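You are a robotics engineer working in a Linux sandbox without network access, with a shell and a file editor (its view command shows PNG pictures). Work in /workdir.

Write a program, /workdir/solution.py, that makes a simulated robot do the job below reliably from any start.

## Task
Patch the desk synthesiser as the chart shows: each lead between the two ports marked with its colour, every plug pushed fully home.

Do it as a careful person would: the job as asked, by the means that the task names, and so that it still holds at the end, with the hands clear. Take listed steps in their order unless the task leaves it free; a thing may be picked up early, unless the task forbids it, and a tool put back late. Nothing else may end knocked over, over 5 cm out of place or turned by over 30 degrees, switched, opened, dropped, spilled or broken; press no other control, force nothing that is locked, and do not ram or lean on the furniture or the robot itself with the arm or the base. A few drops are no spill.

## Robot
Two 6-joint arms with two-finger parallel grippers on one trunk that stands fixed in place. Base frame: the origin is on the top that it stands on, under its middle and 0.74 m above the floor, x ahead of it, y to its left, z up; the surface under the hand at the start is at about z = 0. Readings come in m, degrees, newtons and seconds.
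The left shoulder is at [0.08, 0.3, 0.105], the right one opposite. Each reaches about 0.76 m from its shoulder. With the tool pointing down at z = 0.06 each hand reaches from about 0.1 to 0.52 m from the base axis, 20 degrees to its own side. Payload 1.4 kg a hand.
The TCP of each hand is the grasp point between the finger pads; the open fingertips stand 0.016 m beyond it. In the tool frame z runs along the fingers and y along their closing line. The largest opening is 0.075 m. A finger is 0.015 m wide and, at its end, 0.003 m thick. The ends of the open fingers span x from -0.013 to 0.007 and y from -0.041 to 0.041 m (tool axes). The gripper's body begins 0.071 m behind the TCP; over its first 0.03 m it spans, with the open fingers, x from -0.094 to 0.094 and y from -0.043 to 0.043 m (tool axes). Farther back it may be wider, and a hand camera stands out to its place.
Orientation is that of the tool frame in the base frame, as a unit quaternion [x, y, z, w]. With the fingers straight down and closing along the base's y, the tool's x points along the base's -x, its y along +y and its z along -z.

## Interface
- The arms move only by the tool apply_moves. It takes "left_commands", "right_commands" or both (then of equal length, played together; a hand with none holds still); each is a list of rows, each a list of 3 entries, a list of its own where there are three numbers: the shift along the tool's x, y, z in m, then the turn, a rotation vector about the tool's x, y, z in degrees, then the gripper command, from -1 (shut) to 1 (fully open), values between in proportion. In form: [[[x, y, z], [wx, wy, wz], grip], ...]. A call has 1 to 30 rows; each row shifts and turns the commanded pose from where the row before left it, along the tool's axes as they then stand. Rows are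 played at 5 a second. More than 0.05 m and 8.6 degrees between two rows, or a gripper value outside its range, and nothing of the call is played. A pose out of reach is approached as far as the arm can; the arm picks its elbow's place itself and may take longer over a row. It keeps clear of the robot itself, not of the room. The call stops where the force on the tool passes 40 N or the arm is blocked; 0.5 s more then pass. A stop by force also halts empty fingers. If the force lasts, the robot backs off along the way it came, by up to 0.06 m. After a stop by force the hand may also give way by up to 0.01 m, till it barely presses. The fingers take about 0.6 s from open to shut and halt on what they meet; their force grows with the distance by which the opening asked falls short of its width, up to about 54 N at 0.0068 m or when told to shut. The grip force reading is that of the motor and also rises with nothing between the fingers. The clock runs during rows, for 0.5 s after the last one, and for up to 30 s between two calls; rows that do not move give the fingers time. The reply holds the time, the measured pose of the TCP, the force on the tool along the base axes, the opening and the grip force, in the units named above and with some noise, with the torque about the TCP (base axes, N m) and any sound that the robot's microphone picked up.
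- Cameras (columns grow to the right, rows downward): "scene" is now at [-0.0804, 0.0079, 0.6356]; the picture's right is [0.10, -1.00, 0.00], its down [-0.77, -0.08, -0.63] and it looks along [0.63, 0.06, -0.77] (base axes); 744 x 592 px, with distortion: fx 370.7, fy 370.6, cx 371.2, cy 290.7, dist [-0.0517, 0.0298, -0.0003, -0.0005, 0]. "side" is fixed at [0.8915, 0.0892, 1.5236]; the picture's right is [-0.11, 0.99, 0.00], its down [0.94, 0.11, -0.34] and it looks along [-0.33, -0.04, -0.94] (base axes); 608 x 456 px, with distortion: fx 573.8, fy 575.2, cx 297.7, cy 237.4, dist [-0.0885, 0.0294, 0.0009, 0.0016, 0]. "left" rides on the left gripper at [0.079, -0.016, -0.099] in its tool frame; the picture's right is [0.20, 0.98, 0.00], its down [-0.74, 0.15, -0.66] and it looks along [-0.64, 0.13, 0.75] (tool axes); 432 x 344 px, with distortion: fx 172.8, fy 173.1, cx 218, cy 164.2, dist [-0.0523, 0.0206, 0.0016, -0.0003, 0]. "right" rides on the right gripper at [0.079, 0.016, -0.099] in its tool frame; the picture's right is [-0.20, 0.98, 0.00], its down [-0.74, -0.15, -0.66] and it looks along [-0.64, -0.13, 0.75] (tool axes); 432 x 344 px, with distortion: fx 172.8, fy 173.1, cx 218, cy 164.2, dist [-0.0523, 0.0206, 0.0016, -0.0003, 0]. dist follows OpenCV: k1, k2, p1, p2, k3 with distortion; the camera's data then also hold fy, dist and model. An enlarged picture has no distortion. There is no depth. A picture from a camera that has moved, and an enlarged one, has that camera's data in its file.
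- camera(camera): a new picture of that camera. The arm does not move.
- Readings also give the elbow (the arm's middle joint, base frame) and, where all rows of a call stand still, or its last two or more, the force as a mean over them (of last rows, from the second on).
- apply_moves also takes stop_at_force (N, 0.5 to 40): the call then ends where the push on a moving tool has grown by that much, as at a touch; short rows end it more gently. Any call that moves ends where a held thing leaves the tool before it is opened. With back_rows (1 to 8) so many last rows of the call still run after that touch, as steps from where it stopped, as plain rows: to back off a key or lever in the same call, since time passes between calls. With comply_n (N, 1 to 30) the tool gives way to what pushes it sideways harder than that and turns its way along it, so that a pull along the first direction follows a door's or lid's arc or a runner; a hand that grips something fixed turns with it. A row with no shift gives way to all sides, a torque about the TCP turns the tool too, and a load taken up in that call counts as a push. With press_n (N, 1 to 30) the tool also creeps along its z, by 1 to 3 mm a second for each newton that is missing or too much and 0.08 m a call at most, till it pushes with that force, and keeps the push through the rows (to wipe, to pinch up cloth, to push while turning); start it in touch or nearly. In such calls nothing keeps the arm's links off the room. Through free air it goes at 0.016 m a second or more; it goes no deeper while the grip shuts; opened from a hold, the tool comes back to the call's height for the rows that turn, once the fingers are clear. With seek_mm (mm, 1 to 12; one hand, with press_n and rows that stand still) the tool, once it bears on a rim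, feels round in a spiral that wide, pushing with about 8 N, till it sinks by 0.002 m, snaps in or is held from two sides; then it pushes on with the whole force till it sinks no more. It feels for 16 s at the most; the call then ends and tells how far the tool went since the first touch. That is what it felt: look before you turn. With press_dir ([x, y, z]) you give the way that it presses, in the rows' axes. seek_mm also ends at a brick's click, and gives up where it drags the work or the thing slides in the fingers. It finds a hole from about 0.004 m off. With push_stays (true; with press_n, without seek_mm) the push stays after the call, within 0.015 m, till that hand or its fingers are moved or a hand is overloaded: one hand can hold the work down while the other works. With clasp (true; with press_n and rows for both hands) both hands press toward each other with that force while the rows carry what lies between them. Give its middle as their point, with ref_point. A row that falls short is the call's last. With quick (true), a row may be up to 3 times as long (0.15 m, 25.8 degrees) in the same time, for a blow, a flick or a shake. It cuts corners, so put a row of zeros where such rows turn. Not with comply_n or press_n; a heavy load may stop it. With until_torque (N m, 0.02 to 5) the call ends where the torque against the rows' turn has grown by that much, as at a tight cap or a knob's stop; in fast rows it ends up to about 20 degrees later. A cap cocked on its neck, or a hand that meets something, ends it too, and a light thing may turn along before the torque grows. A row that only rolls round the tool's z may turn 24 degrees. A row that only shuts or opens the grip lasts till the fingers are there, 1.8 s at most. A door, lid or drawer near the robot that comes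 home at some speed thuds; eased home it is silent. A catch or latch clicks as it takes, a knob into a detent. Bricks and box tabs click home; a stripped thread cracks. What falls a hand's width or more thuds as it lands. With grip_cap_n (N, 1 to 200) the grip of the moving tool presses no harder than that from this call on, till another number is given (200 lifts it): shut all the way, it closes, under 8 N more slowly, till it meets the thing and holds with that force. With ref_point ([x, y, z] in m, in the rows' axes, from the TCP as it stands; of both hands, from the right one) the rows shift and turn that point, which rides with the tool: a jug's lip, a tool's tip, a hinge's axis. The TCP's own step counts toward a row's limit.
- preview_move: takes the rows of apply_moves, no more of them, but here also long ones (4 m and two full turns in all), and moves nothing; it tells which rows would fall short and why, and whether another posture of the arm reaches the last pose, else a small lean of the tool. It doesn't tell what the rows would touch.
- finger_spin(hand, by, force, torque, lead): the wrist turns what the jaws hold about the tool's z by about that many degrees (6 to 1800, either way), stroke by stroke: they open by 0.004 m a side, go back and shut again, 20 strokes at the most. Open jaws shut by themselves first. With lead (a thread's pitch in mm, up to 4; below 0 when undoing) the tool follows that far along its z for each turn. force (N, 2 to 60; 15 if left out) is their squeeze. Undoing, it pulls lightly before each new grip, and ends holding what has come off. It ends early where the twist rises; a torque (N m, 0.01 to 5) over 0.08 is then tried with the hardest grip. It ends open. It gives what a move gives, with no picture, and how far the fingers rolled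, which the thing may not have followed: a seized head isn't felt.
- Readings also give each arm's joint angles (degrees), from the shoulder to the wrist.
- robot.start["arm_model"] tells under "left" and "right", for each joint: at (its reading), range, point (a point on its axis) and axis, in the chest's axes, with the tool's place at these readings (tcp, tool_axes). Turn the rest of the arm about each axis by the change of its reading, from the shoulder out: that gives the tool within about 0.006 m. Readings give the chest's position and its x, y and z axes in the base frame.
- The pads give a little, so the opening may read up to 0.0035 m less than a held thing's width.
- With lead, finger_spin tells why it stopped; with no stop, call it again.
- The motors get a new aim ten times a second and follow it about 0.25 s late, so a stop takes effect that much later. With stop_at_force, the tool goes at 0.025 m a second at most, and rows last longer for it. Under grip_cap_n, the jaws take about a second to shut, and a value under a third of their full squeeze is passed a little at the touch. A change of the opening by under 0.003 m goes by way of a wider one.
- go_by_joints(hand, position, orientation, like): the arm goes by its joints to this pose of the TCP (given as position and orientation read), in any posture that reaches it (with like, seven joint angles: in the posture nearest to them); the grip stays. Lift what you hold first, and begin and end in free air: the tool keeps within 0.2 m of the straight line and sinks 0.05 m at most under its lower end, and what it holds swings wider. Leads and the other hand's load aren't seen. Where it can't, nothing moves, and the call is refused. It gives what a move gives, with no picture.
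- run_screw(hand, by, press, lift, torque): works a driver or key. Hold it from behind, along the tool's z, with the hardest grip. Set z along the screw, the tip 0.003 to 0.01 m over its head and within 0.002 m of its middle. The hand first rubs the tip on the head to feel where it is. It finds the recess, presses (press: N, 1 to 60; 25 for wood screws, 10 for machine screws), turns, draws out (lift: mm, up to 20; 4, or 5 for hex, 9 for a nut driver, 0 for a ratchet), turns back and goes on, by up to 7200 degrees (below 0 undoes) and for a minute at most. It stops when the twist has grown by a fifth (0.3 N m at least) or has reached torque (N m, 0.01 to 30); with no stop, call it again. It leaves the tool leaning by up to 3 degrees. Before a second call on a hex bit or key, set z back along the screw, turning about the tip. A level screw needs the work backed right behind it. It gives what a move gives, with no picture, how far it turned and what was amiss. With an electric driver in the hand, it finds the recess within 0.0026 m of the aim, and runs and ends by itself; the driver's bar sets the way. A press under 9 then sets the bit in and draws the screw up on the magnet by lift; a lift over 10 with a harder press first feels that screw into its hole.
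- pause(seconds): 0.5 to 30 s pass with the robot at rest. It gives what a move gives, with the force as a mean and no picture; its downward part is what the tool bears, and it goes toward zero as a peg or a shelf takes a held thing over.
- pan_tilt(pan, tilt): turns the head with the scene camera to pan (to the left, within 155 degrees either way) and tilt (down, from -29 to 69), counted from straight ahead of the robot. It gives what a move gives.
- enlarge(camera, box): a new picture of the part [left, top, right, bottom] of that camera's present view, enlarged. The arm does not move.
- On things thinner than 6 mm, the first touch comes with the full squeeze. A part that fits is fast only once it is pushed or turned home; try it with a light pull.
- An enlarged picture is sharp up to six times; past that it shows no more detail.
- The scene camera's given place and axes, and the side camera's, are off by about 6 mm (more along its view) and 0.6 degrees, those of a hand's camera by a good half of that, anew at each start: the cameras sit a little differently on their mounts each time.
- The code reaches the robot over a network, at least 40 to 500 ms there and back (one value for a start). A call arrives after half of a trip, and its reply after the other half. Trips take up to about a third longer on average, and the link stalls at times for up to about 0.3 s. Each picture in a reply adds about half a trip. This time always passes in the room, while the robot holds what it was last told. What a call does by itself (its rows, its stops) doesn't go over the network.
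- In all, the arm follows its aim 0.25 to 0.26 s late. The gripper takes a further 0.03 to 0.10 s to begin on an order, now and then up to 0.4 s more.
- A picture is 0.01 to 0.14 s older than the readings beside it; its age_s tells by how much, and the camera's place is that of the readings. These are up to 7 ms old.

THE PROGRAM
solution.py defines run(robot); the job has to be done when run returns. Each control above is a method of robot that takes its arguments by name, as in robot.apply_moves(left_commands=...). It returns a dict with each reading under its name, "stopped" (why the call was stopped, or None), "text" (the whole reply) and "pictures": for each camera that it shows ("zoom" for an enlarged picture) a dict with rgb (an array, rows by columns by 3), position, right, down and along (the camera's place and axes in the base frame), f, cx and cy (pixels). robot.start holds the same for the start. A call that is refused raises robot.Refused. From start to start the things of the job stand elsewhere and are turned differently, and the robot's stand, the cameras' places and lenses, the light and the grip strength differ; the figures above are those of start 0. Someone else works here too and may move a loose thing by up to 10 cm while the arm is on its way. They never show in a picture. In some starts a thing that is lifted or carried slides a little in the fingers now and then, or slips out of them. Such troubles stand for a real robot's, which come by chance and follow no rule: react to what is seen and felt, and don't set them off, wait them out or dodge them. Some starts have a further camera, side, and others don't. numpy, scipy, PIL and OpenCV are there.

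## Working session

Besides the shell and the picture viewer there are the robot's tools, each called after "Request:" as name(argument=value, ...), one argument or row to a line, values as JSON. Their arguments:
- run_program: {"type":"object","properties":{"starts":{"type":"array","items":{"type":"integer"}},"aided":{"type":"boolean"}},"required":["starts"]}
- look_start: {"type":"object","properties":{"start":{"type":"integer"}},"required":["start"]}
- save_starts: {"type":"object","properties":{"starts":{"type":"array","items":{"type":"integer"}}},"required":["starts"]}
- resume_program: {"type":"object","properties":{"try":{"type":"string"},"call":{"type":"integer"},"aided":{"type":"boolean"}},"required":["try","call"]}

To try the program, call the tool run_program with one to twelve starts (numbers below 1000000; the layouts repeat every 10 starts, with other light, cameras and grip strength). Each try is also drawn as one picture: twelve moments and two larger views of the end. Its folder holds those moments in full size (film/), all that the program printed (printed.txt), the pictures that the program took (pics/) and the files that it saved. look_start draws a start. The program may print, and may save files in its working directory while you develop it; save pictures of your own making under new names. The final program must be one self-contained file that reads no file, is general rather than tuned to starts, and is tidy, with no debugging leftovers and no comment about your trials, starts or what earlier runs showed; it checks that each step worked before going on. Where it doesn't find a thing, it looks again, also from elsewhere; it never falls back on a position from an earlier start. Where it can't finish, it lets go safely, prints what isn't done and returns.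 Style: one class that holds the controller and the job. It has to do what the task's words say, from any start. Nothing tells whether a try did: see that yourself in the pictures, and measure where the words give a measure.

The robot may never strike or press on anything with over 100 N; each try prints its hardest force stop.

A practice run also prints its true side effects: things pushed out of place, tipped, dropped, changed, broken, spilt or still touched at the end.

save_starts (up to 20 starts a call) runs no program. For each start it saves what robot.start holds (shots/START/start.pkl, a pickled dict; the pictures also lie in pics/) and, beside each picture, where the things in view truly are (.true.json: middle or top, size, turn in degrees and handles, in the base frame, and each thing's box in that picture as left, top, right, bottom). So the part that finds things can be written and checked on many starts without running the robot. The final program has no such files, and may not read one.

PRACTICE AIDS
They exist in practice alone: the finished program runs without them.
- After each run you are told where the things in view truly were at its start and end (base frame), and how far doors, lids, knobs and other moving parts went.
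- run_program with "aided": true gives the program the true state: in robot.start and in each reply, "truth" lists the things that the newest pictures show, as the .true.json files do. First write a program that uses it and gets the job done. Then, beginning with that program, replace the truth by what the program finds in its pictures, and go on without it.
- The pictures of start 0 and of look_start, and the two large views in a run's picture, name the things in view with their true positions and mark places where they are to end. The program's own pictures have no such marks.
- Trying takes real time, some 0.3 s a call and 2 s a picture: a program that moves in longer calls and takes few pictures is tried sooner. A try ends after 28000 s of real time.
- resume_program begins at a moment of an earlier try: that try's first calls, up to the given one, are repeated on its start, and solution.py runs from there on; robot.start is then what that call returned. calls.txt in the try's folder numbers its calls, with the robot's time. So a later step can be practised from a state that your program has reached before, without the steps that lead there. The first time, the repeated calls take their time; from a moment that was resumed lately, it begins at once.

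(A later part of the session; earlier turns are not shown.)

```bash
cd /workdir && cat src/g_hand.py
```

```text
    # Handling a plug

    def clench(self, arm, plug, point):
        """Shuts the fingers on the plug, whose point the arm reckons to be at this place."""
        tool = self.tool(arm)
        self.set_fingers(arm, 0)
        if not 0.0105 < self.opening(arm) < 0.015:
            raise Setback(f"the {plug.colour} plug is not between the fingers")
        axis = unit(plug.axis @ tool[:3, :3] * [1, 0, 1])
        arm.held = plug
        arm.grasp = SimpleNamespace(point=into(tool, point) * [1, 0, 1], axis=axis, first_axis=axis,
                                    evidence={}, offers=0, entries=[], port=None)

    def take(self, plug):
        """Looks at a lying or standing plug from close by and grips it; returns the plan for it."""
        drift, arm = 0, None
        for _ in range(4):
            plan = self.plan(plug)
            if np.isinf(plan.cost):
                raise Setback(f"a {plug.colour} plug lies where no hand can take it")
            approach = self.approaches(plug.axis, plan.angle)
            grasp = self.grasp_pose(plug.point + drift + 0.002 * Z * (plug.port is not None), plug.axis, plan.slant, approach)
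            back = Z if plug.port is None else -grasp[:3, 2]
            ready = self.joints_for(plan.arm, shifted(grasp, 0.04 * back))
            if arm is plan.arm and abs(ready - self.joints(arm)).max() < 12 * DEG:
                break
            arm = plan.arm
            if plug.point[2] < PANEL_Z - 0.005:
                self.reach(arm, ready, 0.027)
            else:
                self.reach(arm, self.joints_near(arm, shifted(grasp, 0.04 * back + 0.135 * Z)), 0.027)
                self.glide(arm, shifted(grasp, 0.04 * back), 0.02)
            views = self.close_views(arm, plug.point)
            if plug.port is None:
                fit = self.refit(views, plug)
                if fit.score < 0.35:
                    raise Setback(f"a {plug.colour} plug is no longer where it was")
                plug.point, plug.axis, drift = fit.point, fit.axis, fit.drift
            else:
                self.locate(arm, views[0])
                drift = out_of(self.camera_frame(arm.hand), into(views[0].frame, plug.point)) - plug.point
        else:
            raise Setback(f"a {plug.colour} plug does not show clearly")
        self.glide(arm, shifted(grasp, 0.014 * back))
        self.steer(arm, self.tool(arm), shifted(grasp, 0.007 * back))
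        if self.settle(arm, grasp, 0.0015, 3) > 0.005 and plug.port is None:
            steeper = plan.slant + 0.1 * np.sin(2 * plan.slant)  # the heel of the hand bears on the desk
            self.settle(arm, self.grasp_pose(plug.point + drift, plug.axis, steeper, approach), 0.002, 2)
        self.clench(arm, plug, plug.point + drift)
        plan.drift = drift
        return plan

    def lift(self, arm):
        """Lifts the held plug off the ground, or draws it out of its port."""
        plug, start = arm.held, self.tool(arm)
        if plug.port is not None:
            depth = PANEL_Z + SHAFT - plug.point[2]
            for force in np.arange(3, 24, 2):
                risen = self.tool(arm)[2, 3] - start[2, 3]
                if risen > depth - 0.002:
                    break
                self.bear(arm, shifted(start, (risen + 0.003) * Z), -force)
            else:
                raise Setback(f"the {plug.colour} plug does not come out of its port")
        plug.port, plug.home = None, False
        if plug.point[2] > PANEL_Z - 0.005:
            self.rise(arm, self.raised(arm, start, 0.05, self.headroom(plug) + 0.015))
        else:
            self.glide(arm, shifted(start, 0.05 * Z))

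    @staticmethod
    def headroom(plug):
        """How high a plug is carried over the panel: lower, if its cable could pull at the synthesiser."""
        return ALOFT if plug.mate.port is None else 0.1

    def rise(self, arm, goal):
        """Goes up to a pose in steps. If that moves the synthesiser, the camera passes over the tautest loop to shed it."""
        loops, height = self.loops(), self.tool(arm)[2, 3]
        while height < goal[2, 3]:
            height = height + 0.035 if loops and height < goal[2, 3] - 0.045 else goal[2, 3]
            self.glide(arm, shifted(goal, (height - goal[2, 3]) * Z), 0.02)
            if loops and self.panel_moved():
                camera = out_of(self.tool(arm), HOOKS[2])
                ends = loops.pop(np.argmin(abs(norm(loops - camera).sum(1) - CABLE)))
                way = (ends.mean(0) - camera) * [1, 1, 0]
                height = max(height - 0.035, 0.15)
                self.glide(arm, shifted(goal, (height - goal[2, 3]) * Z))
                goal = shifted(goal, unit(way) * min(norm(way) + 0.04, 0.15))
                self.glide(arm, shifted(goal, (height - goal[2, 3]) * Z))
                self.panel_moved()

    def raised(self, arm, tool, least, most):
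        """The tool pose moved up by as much, between least and most, as the held lead allows."""
        tools = shifted(tool, np.linspace(most, least, 12)[:, None] * Z)
        return tools[np.argmax(np.r_[self.span(arm, tools[:-1]) < SPAN, True])]

    def levelled(self, arm, spot, pitch=82 * DEG, droop=10 * DEG):
        """Joint angles that hold the plug about level, its tail turned inward and its cable over a spot."""
        heading = np.arctan2(*(spot - arm.base)[1::-1]) + arm.side * 5 * DEG
        axes = turn(Z, heading) @ turn(Y, pitch) @ turn(Z, arm.side * (np.sign(self.slant(arm)) * 90 * DEG + droop))
        return self.joints_near(arm, pose(spot + TRAIL * (axes @ arm.grasp.axis) * [1, 1, 0] - axes @ arm.grasp.point, axes))

    def hang(self, arm, spot):
        """Holds the plug up so that its mate hangs at a spot above the panel.

        The hand rolls only while it points down, or the cable would wind round the fingers.
        """
        now, goal = self.joints(arm), self.levelled(arm, spot + DROP * Z)
        if self.tool(arm)[2, 3] < 0.35:
            stoop = np.r_[now[0], np.array([2, 70, 80, 0]) * DEG]
            tall = np.r_[now[0], np.array([-6, 36, 52]) * DEG, goal[4:]]
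            self.play(arm, [np.r_[stoop, now[5]], np.r_[stoop, goal[5]], tall], 0.025)
        if abs(goal - self.joints(arm)).max() > 4 * DEG:
            self.play(arm, [goal], eased=True)

    def hand_over(self, giver, taker, spot):
        """Of two hands that hold a lead, one lets go, so that its plug hangs from the other at the spot."""
        aside = spot + [0.01, 0.185 * giver.side, 0.16]
        self.play(giver, [self.levelled(giver, aside, 100 * DEG, -20 * DEG)], 0.025)
        self.play(taker, [self.levelled(taker, spot + DROP * Z)], 0.025)
        self.play(giver, [self.levelled(giver, spot + 0.045 * Z, 108 * DEG, -20 * DEG)], 0.02)
        self.set_fingers(giver, 0.06)
        giver.held = None
        self.glide(giver, shifted(self.tool(giver), [-0.03, 0.08 * giver.side, -0.02]), 0.006)

    def catch(self, arm, plug, spot):
        """Grips the plug that hangs near the spot, once it is still; the hand lies flatter if it pushes the cable away.

        A plug whose tip is kinked toward the hand is gripped higher up, to leave room for the camera later.
        """
        def pinch():
            return self.middle(plug) - 0.012 * max(arm.side * plug.axis[1], 0) * plug.axis

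        def grasp(back):
            along = aimed(-arm.side * 90 * DEG, lean)[:, 2]
            across = unit(np.cross(along, plug.axis * [1, 0, 1]))
            axes = np.c_[np.cross(across, along), across, along]
            return pose(pinch() + back * arm.side * Y - axes @ PINCH, axes)

        lean = 58 * DEG
        for shift, kink in (([0, 0, 0.03], 24), ([-0.04, 0, 0.06], 56), ([0.04, 0, 0.04], 40), ([-0.02, 0, 0.1], 56)):
            plug.point, plug.axis = spot, -Z
            self.reach(arm, self.joints_near(arm, shifted(grasp(0.13), shift)), 0.07)
            self.reading = self.robot.pause(seconds=4)
            if self.seek_hanging(self.close_views(arm, spot + 0.02 * Z, 0.13), plug, spot, kink * DEG):
                break
        else:
            raise Setback(f"the hanging {plug.colour} plug does not show")
        arm.grip = 0.2
        self.glide(arm, grasp(0.045), 0.015)
        places = [plug.point]
        for step in range(16):
            fit = self.spot_hanging(self.close_views(arm, plug.point, 0.055), plug)
            if fit:
                plug.point, plug.axis = fit.point + fit.drift * [1, 0, 1], fit.axis
                places.append(plug.point)
            ahead, across, up = (PINCH - into(self.tool(arm), pinch())) @ turn(Y, lean)
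            sway = norm(np.ptp(places[-3 if ahead > 0.025 else -2:], axis=0) * [0.5, 1, 0])
            if fit and sway < 0.004 + 0.0003 * step:
                if abs(across) < 0.011 and -0.005 < ahead < 0.0015 + 0.0002 * step and abs(up) < 0.004:
                    return self.clench(arm, plug, plug.point)
                if ahead > 0.025:
                    lean = 58 * DEG + np.interp(-arm.side * plug.axis[1], [-0.35, 0, 0.4], [-0.2, 0, 0.4])
                    self.glide(arm, grasp(0.002), 0.007)
                elif ahead > 0.001:
                    lean += min(DEG + ahead / 0.13, 4 * DEG)
                self.settle(arm, grasp(-0.0015), 0.001, 2)
            else:
                self.reading = self.robot.pause(seconds=self.random.uniform(2, 3) + min(400 * sway, 8))
        self.glide(arm, grasp(0.1))
        raise Setback(f"the hanging {plug.colour} plug does not keep still")

    def hover(self, arm, tip):
        """Holds the plug upright over a place, above the finished leads, from the hand's own side."""
        headings = -arm.side * np.arange(30, 121, 10) * DEG
        tools = self.upright(arm, np.append(tip[:2], PANEL_Z + ALOFT), headings)
        joints = np.array([self.joints_near(arm, tool) for tool in tools])
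        cost = norm(np.swapaxes(self.true_pose(arm, joints) - tools, 1, 2)) @ [1, 1, 1, 50] + 2 * np.cos(headings) ** 2
        self.play(arm, [joints[cost.argmin()]], 0.025)

    def sight_held(self, arm, hole=None):
        """Measures how the plug sits in the fingers; returns where the arm would reckon a hole near it to be."""
        grasp, middle = arm.grasp, out_of(self.tool(arm), PINCH)
        views = self.close_views(arm, [middle, self.tip(arm) if hole is None else hole], 0.045)
        exact = hole is not None and self.locate(arm, views[0])
        fix = views[0].frame @ np.linalg.inv(self.camera_frame(arm.hand))
        tool = fix @ self.tool(arm)
        point, axis = self.likeliest_hold(arm, tool, views, exact)
        across, depth = tool[:3, 1], np.cross(tool[:3, 1], axis)
        ties = ([(station, across, across @ tool[:3, 3], 0.001) for station in (0, -BODY)]
                + [(station, depth, depth @ point, 0.0005) for station in (0, SHAFT)])
        fit = self.edge_fit(views[:1 + exact], arm.held.colour, point, axis, ties, reach=0.0008)
        grasp.point, grasp.axis = into(tool, fit.point + fit.drift), fit.axis @ tool[:3, :3]
        return None if hole is None else into(fix, hole + fit.drift)

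    def likeliest_hold(self, arm, tool, views, exact):
        """The pose of the held plug that these views and, less so, the earlier ones speak for most."""
        grasp = arm.grasp
        along, aside, lean = np.moveaxis(grid(np.arange(-10, 11) / 1000, np.arange(-18, 19) / 1000, np.arange(-21, 22, 3) * DEG), -1, 0)
        axes = unit(turn(Y, lean) @ grasp.first_axis + grasp.axis * Y)
        points = (PINCH + grasp.point * Y + (along[..., None] + (BODY + SHAFT) / 2) * grasp.first_axis
                  + aside[..., None] * np.cross(Y, grasp.first_axis) - SHAFT / 2 * axes)
        slid = norm(points - BODY / 2 * axes - PINCH)
        able = slid < 0.011
        doubt = 0.1 * (slid[able] / 0.008) ** 2 + 0.1 * (lean[able] / 0.2) ** 2
        points, axes = out_of(tool, points[able]), axes[able] @ tool[:3, :3].T
        shaft = out_of(tool, grasp.point + np.linspace(0.003, 0.02, 5)[:, None] * grasp.axis)
        for view in views:
            scores = np.zeros(able.shape)
            scores[able] = self.held_scores(view, arm.held.colour, points, axes)
            if view.camera == "scene" and not exact:
                scores = maximum_filter(scores, (7, 7, 1))
            share = 1 - self.hidden(view, shaft).mean()
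            grasp.evidence[view.camera] = grasp.evidence.get(view.camera, 0) * (1 - 0.55 * share) + share * scores
        best = np.argmax(sum(grasp.evidence.values())[able] - doubt)
        return points[best], axes[best]

    def tip(self, arm):
        return out_of(self.tool(arm), arm.grasp.point + SHAFT * arm.grasp.axis)

    def enter(self, arm, port):
        """Steers the held plug's tip into the port; returns the hole as the arm reckons it.

        The hole may lie a little off where it is seen; each miss lowers the odds of the offsets near it.
        """
        plug, heading = arm.held, HEADINGS[self.heading_costs(arm, port).argmin()]
        arm.grasp.entries.append((port, heading))
        height = max(self.headroom(plug), min(self.tip(arm)[2] - PANEL_Z, ALOFT))
        self.glide(arm, self.raised(arm, self.upright(arm, self.hole(port), heading), 0.045, height), 0.02)
        self.panel_moved()
        self.glide(arm, self.upright(arm, self.hole(port) + 0.019 * Z, heading))
        hole = self.sight_held(arm, self.hole(port))
        offsets = 0.0003 * grid(np.arange(-12, 13), np.arange(-12, 13), [0]).reshape(-1, 3)
        odds = np.exp(-(norm(offsets) / 0.0017) ** 2)
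        for attempt in range(10):
            if attempt == 6 or plug.pushes > 1:
                self.stir(arm, hole, heading)
                plug.pushes = 0
            if attempt % 2 == 0:
                if self.settle(arm, self.upright(arm, hole + 0.008 * Z, heading), 0.003, 3) > 0.012:
                    raise Setback(f"the {plug.colour} plug is held back from its port")
                hole = self.sight_held(arm, self.hole(port))
            aim = hole + offsets[np.argmax(np.exp(-(cdist(offsets, offsets) / MOUTH) ** 2) @ odds)]
            if self.dip(arm, aim, heading):
                plug.port, plug.point, plug.axis = port, self.hole(port) + (SHAFT - 0.006) * Z, -Z
                return aim
            odds *= 1 - 0.8 * np.exp(-(norm((hole + offsets - self.tip(arm))[:, :2]) / MOUTH) ** 2)
            self.bear(arm, self.upright(arm, hole + 0.004 * Z, heading), -1.5)
        raise Setback(f"the {plug.colour} plug does not go into its port")

    def stir(self, arm, hole, heading):
        """Sweeps the tip round the hole in widening circles, to push away a cable that lies there."""
        self.settle(arm, self.upright(arm, hole + 0.002 * Z, heading), 0.002, 3)
        angles = np.linspace(0, 6 * np.pi, 37)
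        tips = hole + turn(Z, angles)[..., 0] * np.minimum(0.002 * angles, 0.026)[:, None]
        self.play(arm, self.joints_for(arm, self.upright(arm, tips + 0.002 * Z, heading)), 0.006)
        self.glide(arm, self.upright(arm, hole + 0.012 * Z, heading))

    def dip(self, arm, hole, heading):
        """Brings the tip just over the hole and lowers it; says whether it has sunk in."""
        for height in (0.005, 0.003, 0.002, 0.002, 0.002, 0.002, 0.002):
            miss = self.tip(arm) - hole
            if norm(miss[:2]) < 0.001 and miss[2] < 0.0035:
                break
            self.steer(arm, self.tool(arm), self.upright(arm, hole + height * Z, heading))
        for depth in (0.001, 0.004, 0.008, 0.008):
            self.steer(arm, self.tool(arm), self.upright(arm, hole - depth * Z, heading))
            miss = self.tip(arm) - hole
            if miss[2] < -0.0055:
                return True
            if norm(miss[:2]) > 0.0022 and miss[2] > -0.002:
                break
        return False

    def bear(self, arm, goal, force):
        """Aims the soft joints so far past a pose that the plug presses down there with a force."""
        joints = self.joints_for(arm, goal)
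        tool, points, axes = self.chain(arm, joints + arm.errors[:6])
        torques = dot(np.cross(out_of(tool, arm.grasp.point) - points, -force * Z), axes)
        self.play(arm, [np.clip(joints + torques / STIFFNESS, JOINT_LOW, JOINT_HIGH + 2 * DEG)], 0.021, 5 * DEG)

    def push(self, arm, hole):
        """Pushes the entered plug on: in its own port till it snaps home, if the hand has room, else till it is steady."""
        def depth(force=0):
            return hole[2] - self.tip(arm)[2] - GIVE * force

        plug, heading = arm.held, self.heading(arm)
        depths = np.linspace(STEADY, SHAFT if plug.port == plug.goal else 0.02, 8)
        joints = self.joints_for(arm, self.upright(arm, hole - depths[:, None] * Z, heading))
        deepest = depths[np.argmax(np.r_[self.clearance(arm, joints, 0.014, plug, working=True)[1:] < 0.002, True])]
        for force in (1, 2, 3.5, 5, 7, 9, 11, 13, 15, 17, 19, 21):
            self.bear(arm, self.upright(arm, hole - min(depth() + 0.002, deepest) * Z, heading), force)
            plug.home = plug.port == plug.goal and "snap" in self.reading["text"]
            if plug.home or depth(force) + 0.003 > deepest < SHAFT or force > 10 and depth(force) < 0.006:
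                break
        for more in (2, 4) if plug.home else ():
            self.bear(arm, self.upright(arm, hole - SHAFT * Z, heading), force + more)
        self.bear(arm, self.tool(arm), 0)
        plug.point = self.hole(plug.port) + (0 if plug.home else max(SHAFT - depth(), 0)) * Z
        if depth() < 0.008 and not plug.home:
            plug.port = None
            raise Setback(f"the {plug.colour} plug has only met the rim of its port")

    def regrip(self, arm, hole):
        """Takes the plug anew as it stands, at a slant that suits its own port; says whether this hand has one."""
        plug = arm.held
        point = hole + (plug.point[2] - PANEL_Z) * Z
        tools = self.grasp_pose(point + 0.002 * Z, -Z, SLANTS, turn(Z, self.heading(arm)) @ X)
        cost = self.awkwardness(arm, tools, plug)
        if plug.port == plug.goal:
            cost += self.awkwardness(arm, shifted(tools, hole - point), plug) + 1.5 * abs(SLANTS - 40 * DEG)
        elif self.onward(arm, plug, plug.port) < self.onward(self.other(arm), plug, plug.port):
            cost += self.entry_options(arm, plug, plug.goal)
        else:
            return False
        if np.isinf(cost[STANDS].min()):
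            return False
        grasp = tools[STANDS][cost[STANDS].argmin()]
        arm.held = None
        self.set_fingers(arm, 0.022)
        self.glide(arm, grasp)
        self.settle(arm, grasp, 0.0015, 3)
        self.clench(arm, plug, point)
        return True

    def set_down(self, arm):
        """Lowers the held plug as far to the hand's own side as its lead allows, and lets it go."""
        spots = np.linspace(out_of(self.synth, 0.3 * arm.side * Y), self.tip(arm), 30)
        spots[:, 2] = self.ground(spots) + 0.06
        tools = pose(spots, aimed(-arm.side * 70 * DEG, 20 * DEG))
        tool = tools[np.argmax(self.span(arm, tools) < SPAN)]
        self.travel(arm, self.joints_near(arm, self.raised(arm, tool, 0, 0.35)))
        self.glide(arm, tool, 0.02)
        arm.held.point = None
        self.let_go(arm)

    def let_go(self, arm):
        """Opens the fingers, draws them up and back, off the plug and its cable, and rests the arm."""
        arm.held = None
        self.set_fingers(arm, np.clip(self.opening(arm), 0.024, 0.07))
        tool = self.tool(arm)
        if tool[2, 3] < 0.22:
            self.glide(arm, shifted(tool, 0.03 * Z - 0.015 * tool[:3, 2]))
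            self.rise(arm, shifted(tool, (0.265 - tool[2, 3]) * Z - 0.015 * tool[:3, 2]))
            self.glide(arm, shifted(self.tool(arm), -0.05 * tool[:3, 2]), 0.02)
        self.rest(arm)
```

```bash
cd /workdir && cat src/h_job.py; cat src/b_motion.py
```

```text
    # The job

    def pick(self, ends):
        """Takes up the plug of a lead that is next in turn; a standing one is the easiest to take."""
        self.track_panel()
        choices = [plug for plug in ends if plug.port is not None and (plug.mate.port is None or not plug.home)]
        if not choices:
            self.survey(ends)
            choices = [plug for plug in ends if plug.point is not None]
        if not choices:
            raise Setback(f"the {ends[0].colour} lead was not found")
        plug = min(choices, key=lambda plug: self.plan(plug).cost)
        plan = self.take(plug)
        plug.pushes += plug.port == plug.goal
        if plug.mate.port is not None and plug.port == plug.goal and plug.pushes < 2:
            self.push(plan.arm, self.hole(plug.goal) + plan.drift)
            self.let_go(plan.arm)
            self.inspect(plug)
        else:
            self.lift(plan.arm)

    def meeting_spot(self):
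        """Where a plug is to hang: over the panel, and where both upper arms pass the chart."""
        return np.array([0.385, self.chart[1, 3], PANEL_Z + ALOFT + 0.045])

    def share(self, arm):
        """Lets the mate of the held plug hang, for the other hand to take it."""
        arm.grasp.offers += 1
        self.hang(arm, self.meeting_spot())
        self.catch(self.other(arm), arm.held.mate, self.meeting_spot())
        self.sight_held(self.other(arm))

    def line_up(self):
        """Brings both held plugs upright side by side, the one that has to go farthest over its port; returns its arm."""
        lower, upper = sorted(self.arms.values(), key=lambda arm: self.tip(arm)[2])
        self.hover(upper, self.tip(lower) + 0.12 * upper.side * Y)
        first = min(self.arms.values(), key=lambda arm: arm.side * PORTS[arm.held.goal, 1])
        shift = self.hole(first.grasp.port) - self.tip(first)
        for arm in sorted(self.arms.values(), key=lambda arm: -arm.side * shift[1]):
            self.hover(arm, self.tip(arm) + shift)
        return first

    def insert(self, arm):
        """Puts the held plug home, or else part of the way into a port for this or the other hand to take it anew."""
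        plug = arm.held
        self.sight_held(arm)
        if not self.usable(arm):
            raise Setback(f"the {plug.colour} plug sits too askew in the fingers")
        hole = self.enter(arm, arm.grasp.port)
        self.push(arm, hole)
        if not plug.home and self.regrip(arm, hole):
            if plug.port != plug.goal:
                return self.lift(arm)
            self.push(arm, hole)
        self.let_go(arm)
        self.inspect(plug)

    def advance(self, ends):
        """Does the next step with a lead, whichever that is for what the hands hold."""
        holding = [arm for arm in self.arms.values() if arm.held]
        awkward = [arm for arm in holding if not self.usable(arm)]
        if not holding:
            self.pick(ends)
        elif len(holding) == 2 and awkward:
            self.hand_over(awkward[0], self.other(awkward[0]), self.meeting_spot())
        elif len(holding) == 2:
            self.insert(self.line_up())
        elif holding[0].held.mate.port is None and holding[0].grasp.offers < 4:
            self.share(holding[0])
        elif awkward:
            self.set_down(holding[0])
        else:
            self.insert(holding[0])

    def recover(self, ends):
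        """After a setback, notes which plugs are lost, raises those still held and draws the other hands back."""
        for arm in self.arms.values():
            if arm.held and self.opening(arm) < 0.009:
                arm.held.point = None if arm.held.port is None else arm.held.point
                arm.held = None
        for arm in self.arms.values():
            with contextlib.suppress(Setback):
                if not arm.held or arm.held.port is not None:
                    self.let_go(arm)
                elif self.tip(arm)[2] < ALOFT:
                    self.rise(arm, self.raised(arm, self.tool(arm), 0, PANEL_Z + self.headroom(arm.held) - self.tip(arm)[2]))
        for plug in ends:
            if plug.port is not None:
                self.inspect(plug)

    def patch(self, colour):
        """Works at one lead till both its plugs are home, or else lays it down."""
        ends, setbacks = [plug for plug in self.plugs if plug.colour == colour], 0
        for _ in range(40):
            if setbacks > 7 or all(plug.home for plug in ends):
                break
            try:
                self.advance(ends)
            except Setback as setback:
                self.note(setback)
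                setbacks += 1
                self.recover(ends)
        for arm in self.arms.values():
            if arm.held:
                with contextlib.suppress(Setback):
                    self.set_down(arm)
                with contextlib.suppress(Setback):
                    self.let_go(arm)

    def note(self, setback):
        print(f"Setback: {setback}.")

    def work(self):
        """Patches all leads, looks them over and mends what is amiss; says what remains undone."""
        try:
            self.prepare()
            for _ in range(3):
                for colour in self.lead_order():
                    self.patch(colour)
                self.track_panel()
                for plug in self.plugs:
                    if plug.port is not None:
                        self.inspect(plug)
                if all(plug.home for plug in self.plugs):
                    break
        except (Setback, self.robot.Refused) as setback:
            self.note(setback)
        undone = sorted({plug.colour for plug in self.plugs if not plug.home}) if self.plugs else list(COLOURS)
        print(f"Not patched: {', '.join(undone)}." if undone else "All leads are patched.")


def run(robot):
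    Patcher(robot).work()
    # Motion

    def play(self, arm, path, step=0.042, swing=7.8 * DEG, eased=False):
        """Sends the arm along straight pieces between sets of joint angles; eased, nothing is set swinging."""
        def hops(joints):
            poses = np.r_[[arm.command], self.chain(arm, joints)[0]]
            changes = np.linalg.inv(poses[:-1]) @ poses[1:]
            return changes[:, :3, 3], Rotation.from_matrix(changes[:, :3, :3]).as_rotvec()

        corners = np.array([self.solve(arm, arm.command), *path])
        fine = interp1d(np.linspace(0, 1, len(corners)), corners, axis=0)(np.linspace(0, 1, 20 * len(path) + 1))
        shifts, turns = hops(fine[1:])
        need = np.cumsum(np.r_[0, np.maximum(norm(shifts) / step, norm(turns) / swing) + 1e-6])
        shares = np.linspace(0, 1, int(max(2 * need[-1], 24) if eased else need[-1]) + 2)[1:]
        shares -= eased * np.sin(2 * np.pi * shares) / (2 * np.pi)
        shifts, turns = hops(interp1d(need / need[-1], fine, axis=0)(np.clip(shares, 0, 1)))
        rows = [[shift, vector, arm.grip] for shift, vector in zip(shifts.tolist(), (turns / DEG).tolist())]
        arm.command = self.chain(arm, corners[-1])[0]
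        for first in range(0, len(rows), 30):
            self.send(arm, rows[first:first + 30])

    def send(self, arm, rows):
        """Plays rows. An arm that falls short is told anew to be where it is; only a port may hold it back."""
        self.reading = self.robot.apply_moves(**{arm.hand + "_commands": rows})
        self.overview = []
        stopped = self.reading["stopped"]
        if stopped or "out of reach" in self.reading["text"]:
            arm.command = self.read_pose(arm)
            with contextlib.suppress(self.robot.Refused):
                self.robot.go_by_joints(hand=arm.hand, like=self.reading[arm.hand + "_joint angles"],
                                        position=self.reading[arm.hand + "_position"],
                                        orientation=self.reading[arm.hand + "_orientation"])
            if not (stopped and arm.held and arm.held.port is not None):
                raise Setback(f"the {arm.hand} arm fell short: {stopped or 'out of reach'}")
        for each in self.arms.values():
            if each.held and self.opening(each) < 0.009:
                raise Setback(f"the {each.held.colour} plug has slipped from the {each.hand} hand")

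    def set_fingers(self, arm, opening):
        arm.grip = float(2 * opening / 0.075 - 1)
        self.send(arm, [[[0, 0, 0], [0, 0, 0], arm.grip]] * 2)

    def steer(self, arm, now, goal, give=1.0):
        """One step that moves the command by what the tool lacks, never far past where it is."""
        lack = Rotation.from_matrix(goal[:3, :3] @ now[:3, :3].T).as_rotvec()
        axes = Rotation.from_rotvec(lack).as_matrix() @ arm.command[:3, :3]
        wish = self.solve(arm, pose(arm.command[:3, 3] + goal[:3, 3] - now[:3, 3], axes))
        there, lead = self.joints_for(arm, goal), give * np.array([1.2, 1.5, 1.8, 2.5, 2.5, 2]) * DEG
        self.play(arm, [np.clip(wish, there - lead, there + lead)], 0.008, 3 * DEG)

    def settle(self, arm, goal, tolerance, tries=6):
        for _ in range(tries):
            if norm(self.tool(arm)[:3, 3] - goal[:3, 3]) < tolerance:
                break
            self.steer(arm, self.tool(arm), goal)
        return norm(self.tool(arm)[:3, 3] - goal[:3, 3])

    def glide(self, arm, goal, step=0.012):
        """Moves the tool along a straight line."""
        start = self.tool(arm)
        change = Rotation.from_matrix(start[:3, :3].T @ goal[:3, :3]).as_rotvec()
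        shares = np.linspace(0, 1, 6)[1:, None]
        poses = pose(start[:3, 3] + shares * (goal - start)[:3, 3],
                     start[:3, :3] @ Rotation.from_rotvec(shares * change).as_matrix())
        self.play(arm, [self.joints_near(arm, each) for each in poses], step, 6 * DEG)

    def travel(self, arm, goal):
        """Moves to a set of joint angles by a short way that keeps clear of things."""
        start = self.joints(arm)
        shares = (1 - np.cos(np.linspace(0, np.pi, 31))) / 2
        bends = np.sin(np.pi * shares[:, None] * [1, 2, 3]) / [1, 1.5, 3]
        line = start + shares[:, None] * (goal - start)
        ends = self.clearance(arm, line[[0, -1]], self.opening(arm), arm.held)
        room = np.minimum(0.022 if arm.held else 0.035, np.minimum(ends[0] + 0.12 * shares, ends[1] + 0.12 * shares[::-1]) - 0.002)
        best, spread = np.zeros((1, 3, 6)), np.array([5, 7, 9, 12, 12, 12]) * DEG
        for _ in range(8):
            paths = np.clip(line + bends @ best, JOINT_LOW, JOINT_HIGH)
            tools = self.true_pose(arm, paths)
            lack = np.maximum(room - self.clearance(arm, paths, self.opening(arm), arm.held), 0)
            span = self.span(arm, tools)
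            strain = np.maximum(span - max(SPAN, span[0, 0], span[0, -1]), 0)
            trouble = (lack * (1 + lack / 0.01) + 3 * self.brush(arm, paths) + strain + self.tangle(tools)).sum(1)
            length = (norm(np.diff(tools[..., :3, 3], axis=1)) + 0.05 * norm(np.diff(paths, axis=1))).sum(1)
            order = np.argsort(10 * trouble + length)
            if len(best) == 1 and trouble[0] < 0.003:
                break
            keep = best[order[:4]]
            best = np.r_[keep, keep[self.random.integers(len(keep), size=36)] + self.random.normal(size=(36, 3, 6)) * spread]
            spread = spread * 0.72
        self.play(arm, paths[order[0], 1:], 0.022 if arm.held else 0.04)

    def reach(self, arm, goal, opening):
        """Brings an empty hand to a set of joint angles, with the other arm out of the way unless it holds a plug."""
        if not self.other(arm).held:
            self.rest(self.other(arm))
        arm.grip = float(2 * opening / 0.075 - 1)
        self.travel(arm, goal)

    def rest(self, arm):
        """Draws the arm back to its own side, out of the head camera's way."""
        joints = np.array([0, -12, 82, 70, 0, 0]) * DEG
        if abs(self.joints(arm) - joints).max() > 4 * DEG:
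            self.travel(arm, joints)

    # Keeping clear

    @staticmethod
    def hand_balls(arm, opening, laden):
        """Balls (x, y, z, radius) that fill the fingers, the gripper, its camera and a held plug."""
        balls = [(0.085, -0.017 * arm.side, -0.106, 0.02), (-0.044, 0, -0.12, 0.034), (-0.044, 0, -0.166, 0.04)]
        balls += [(x, -0.2 * x * arm.side, -0.108, 0.008) for x in (0.01, 0.03, 0.05)]
        balls += [(x, y, -0.08, 0.021) for x in (-0.075, -0.044, -0.013) for y in (-0.026, 0.026)]
        for back in (0.002, 0.009, 0.02, 0.035, 0.055):
            radius = 0.0015 + 0.14 * back
            for x in np.linspace(0.007 - radius, 1.5 * radius - 0.006 - 1.1 * back, 2 + int(back / 0.02)):
                balls += [(x, side * (opening / 2 + radius), 0.016 - back, radius) for side in (-1, 1)]
        if laden:
            balls += [(*arm.grasp.point + t * arm.grasp.axis, 0.005) for t in (0, 0.013, 0.026)]
        return np.array(balls)

    def clearance(self, arm, joints, opening, skip=None, working=False):
        """The least gap between the hand and other things; working fingers may come nearer to the ground."""
        tools, balls = self.true_pose(arm, joints), self.hand_balls(arm, opening, arm.held and not working)
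        points = (balls[:, :3] @ np.swapaxes(tools[..., :3, :3], -1, -2) + tools[..., None, :3, 3]).astype("f4")
        local = into(self.synth, points)
        gaps = np.minimum(points[..., 2], box_distance(into(self.mat, points), [-0.18, -0.405, -1], [0.163, 0.405, -0.046]))
        gaps = np.minimum(gaps, box_distance(local, [-0.128, -0.15, -1], [0.08, 0.15, 0]))
        if working:
            gaps = gaps + 0.008 * ramp(balls[:, 2], -0.07, -0.01)
        else:
            other = self.other(arm)
            links = self.chain(other, self.joints(other))[1]
            gaps = np.minimum(gaps, np.minimum(line_distance(points, *links[2:4]), line_distance(points, *links[3:5])) - 0.06)
            bulk = self.hand_balls(other, self.opening(other), other.held)
            apart = cdist(points.reshape(-1, 3), out_of(self.tool(other), bulk[:, :3])) - bulk[:, 3]
            gaps = np.minimum(gaps, apart.min(1).reshape(gaps.shape) - 0.01)
        mirrored = np.where(Y, abs(local), local)
        gaps = np.minimum(gaps, box_distance(mirrored, [-0.132, 0.15, -1], [0.084, 0.162, 0.004]))
        gaps = np.minimum(gaps, box_distance(mirrored, [-0.114, -1, -1], [-0.094, 0.126, 0.017]))
        gaps = np.minimum(gaps, self.chart_distance(points) - (0 if self.wanted else 0.035))
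        gaps = np.minimum(gaps, norm(points[..., :2] - arm.base[:2]) - 0.12)
        for plug in self.plugs:
            if plug is not skip and plug.point is not None and not self.holder(plug):
                gaps = np.minimum(gaps, line_distance(points, plug.point + 0.023 * plug.axis,
                                                      plug.point - TAIL * plug.axis) - BODY_RADIUS)
        return (gaps - balls[:, 3]).min(-1)

    def chart_distance(self, points):
        return box_distance(into(self.chart, points), [-0.307, -0.21, -0.004], [0, 0.21, 0])

    def brush(self, arm, joints):
        """How far the upper arm or the forearm, which are deeper than wide, would reach into the chart."""
        links = self.chain(arm, joints + arm.errors[:6])[1] + (arm.errors + self.other(arm).errors)[9:12] / 2
        shares, depth = np.linspace(0, 1, 14)[:, None], 0.014 * unit(links[..., 1:2, :] - links[..., :1, :])
        points = np.concatenate([links[..., i:i + 1, :] * (1 - shares) + links[..., i + 1:i + 2, :] * shares + side * depth
                                 for i, side in ((1, 1), (1, -1), (2, -1))], -2)
        radii = np.tile(0.029 + 0.08 * (shares[:, 0] - 0.45) ** 2, 3)
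        return np.maximum(radii - self.chart_distance(points), 0).max(-1)

    def loops(self, skip=None):
        """The two ends of each cable that stands in the panel."""
        return [np.array([plug.point, plug.mate.point]) + TAIL * Z for plug in self.plugs[::2]
                if None not in (plug.port, plug.mate.port) and not (skip and plug.colour == skip.colour)]

    def tangle(self, tools, skip=None):
        """How deep the hand would reach into the room that the loops on the panel may take up."""
        hooks = HOOKS @ np.swapaxes(tools[..., :3, :3], -1, -2) + tools[..., None, :3, 3]
        return sum(np.maximum(CABLE + 0.06 - norm(hooks[..., None, :] - ends).sum(-1), 0) @ [0.15, 0.1, 0.25]
                   for ends in self.loops(skip))

    def span(self, arm, tools):
        """How far the held plug's tail would be from that of its mate, if that one is held or plugged in."""
        def tails(arm, tools):
            return (tools @ np.append(arm.grasp.point - (TAIL + 0.015) * arm.grasp.axis, 1))[..., :3]

        other = self.other(arm)
        if arm.held and other.held:
            return norm(tails(arm, tools) - tails(other, self.tool(other)))
        if arm.held and arm.held.mate.port is not None:
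            return norm(tails(arm, tools) - arm.held.mate.point - (TAIL + 0.015) * Z)
        return np.zeros(tools.shape[:-2])
```

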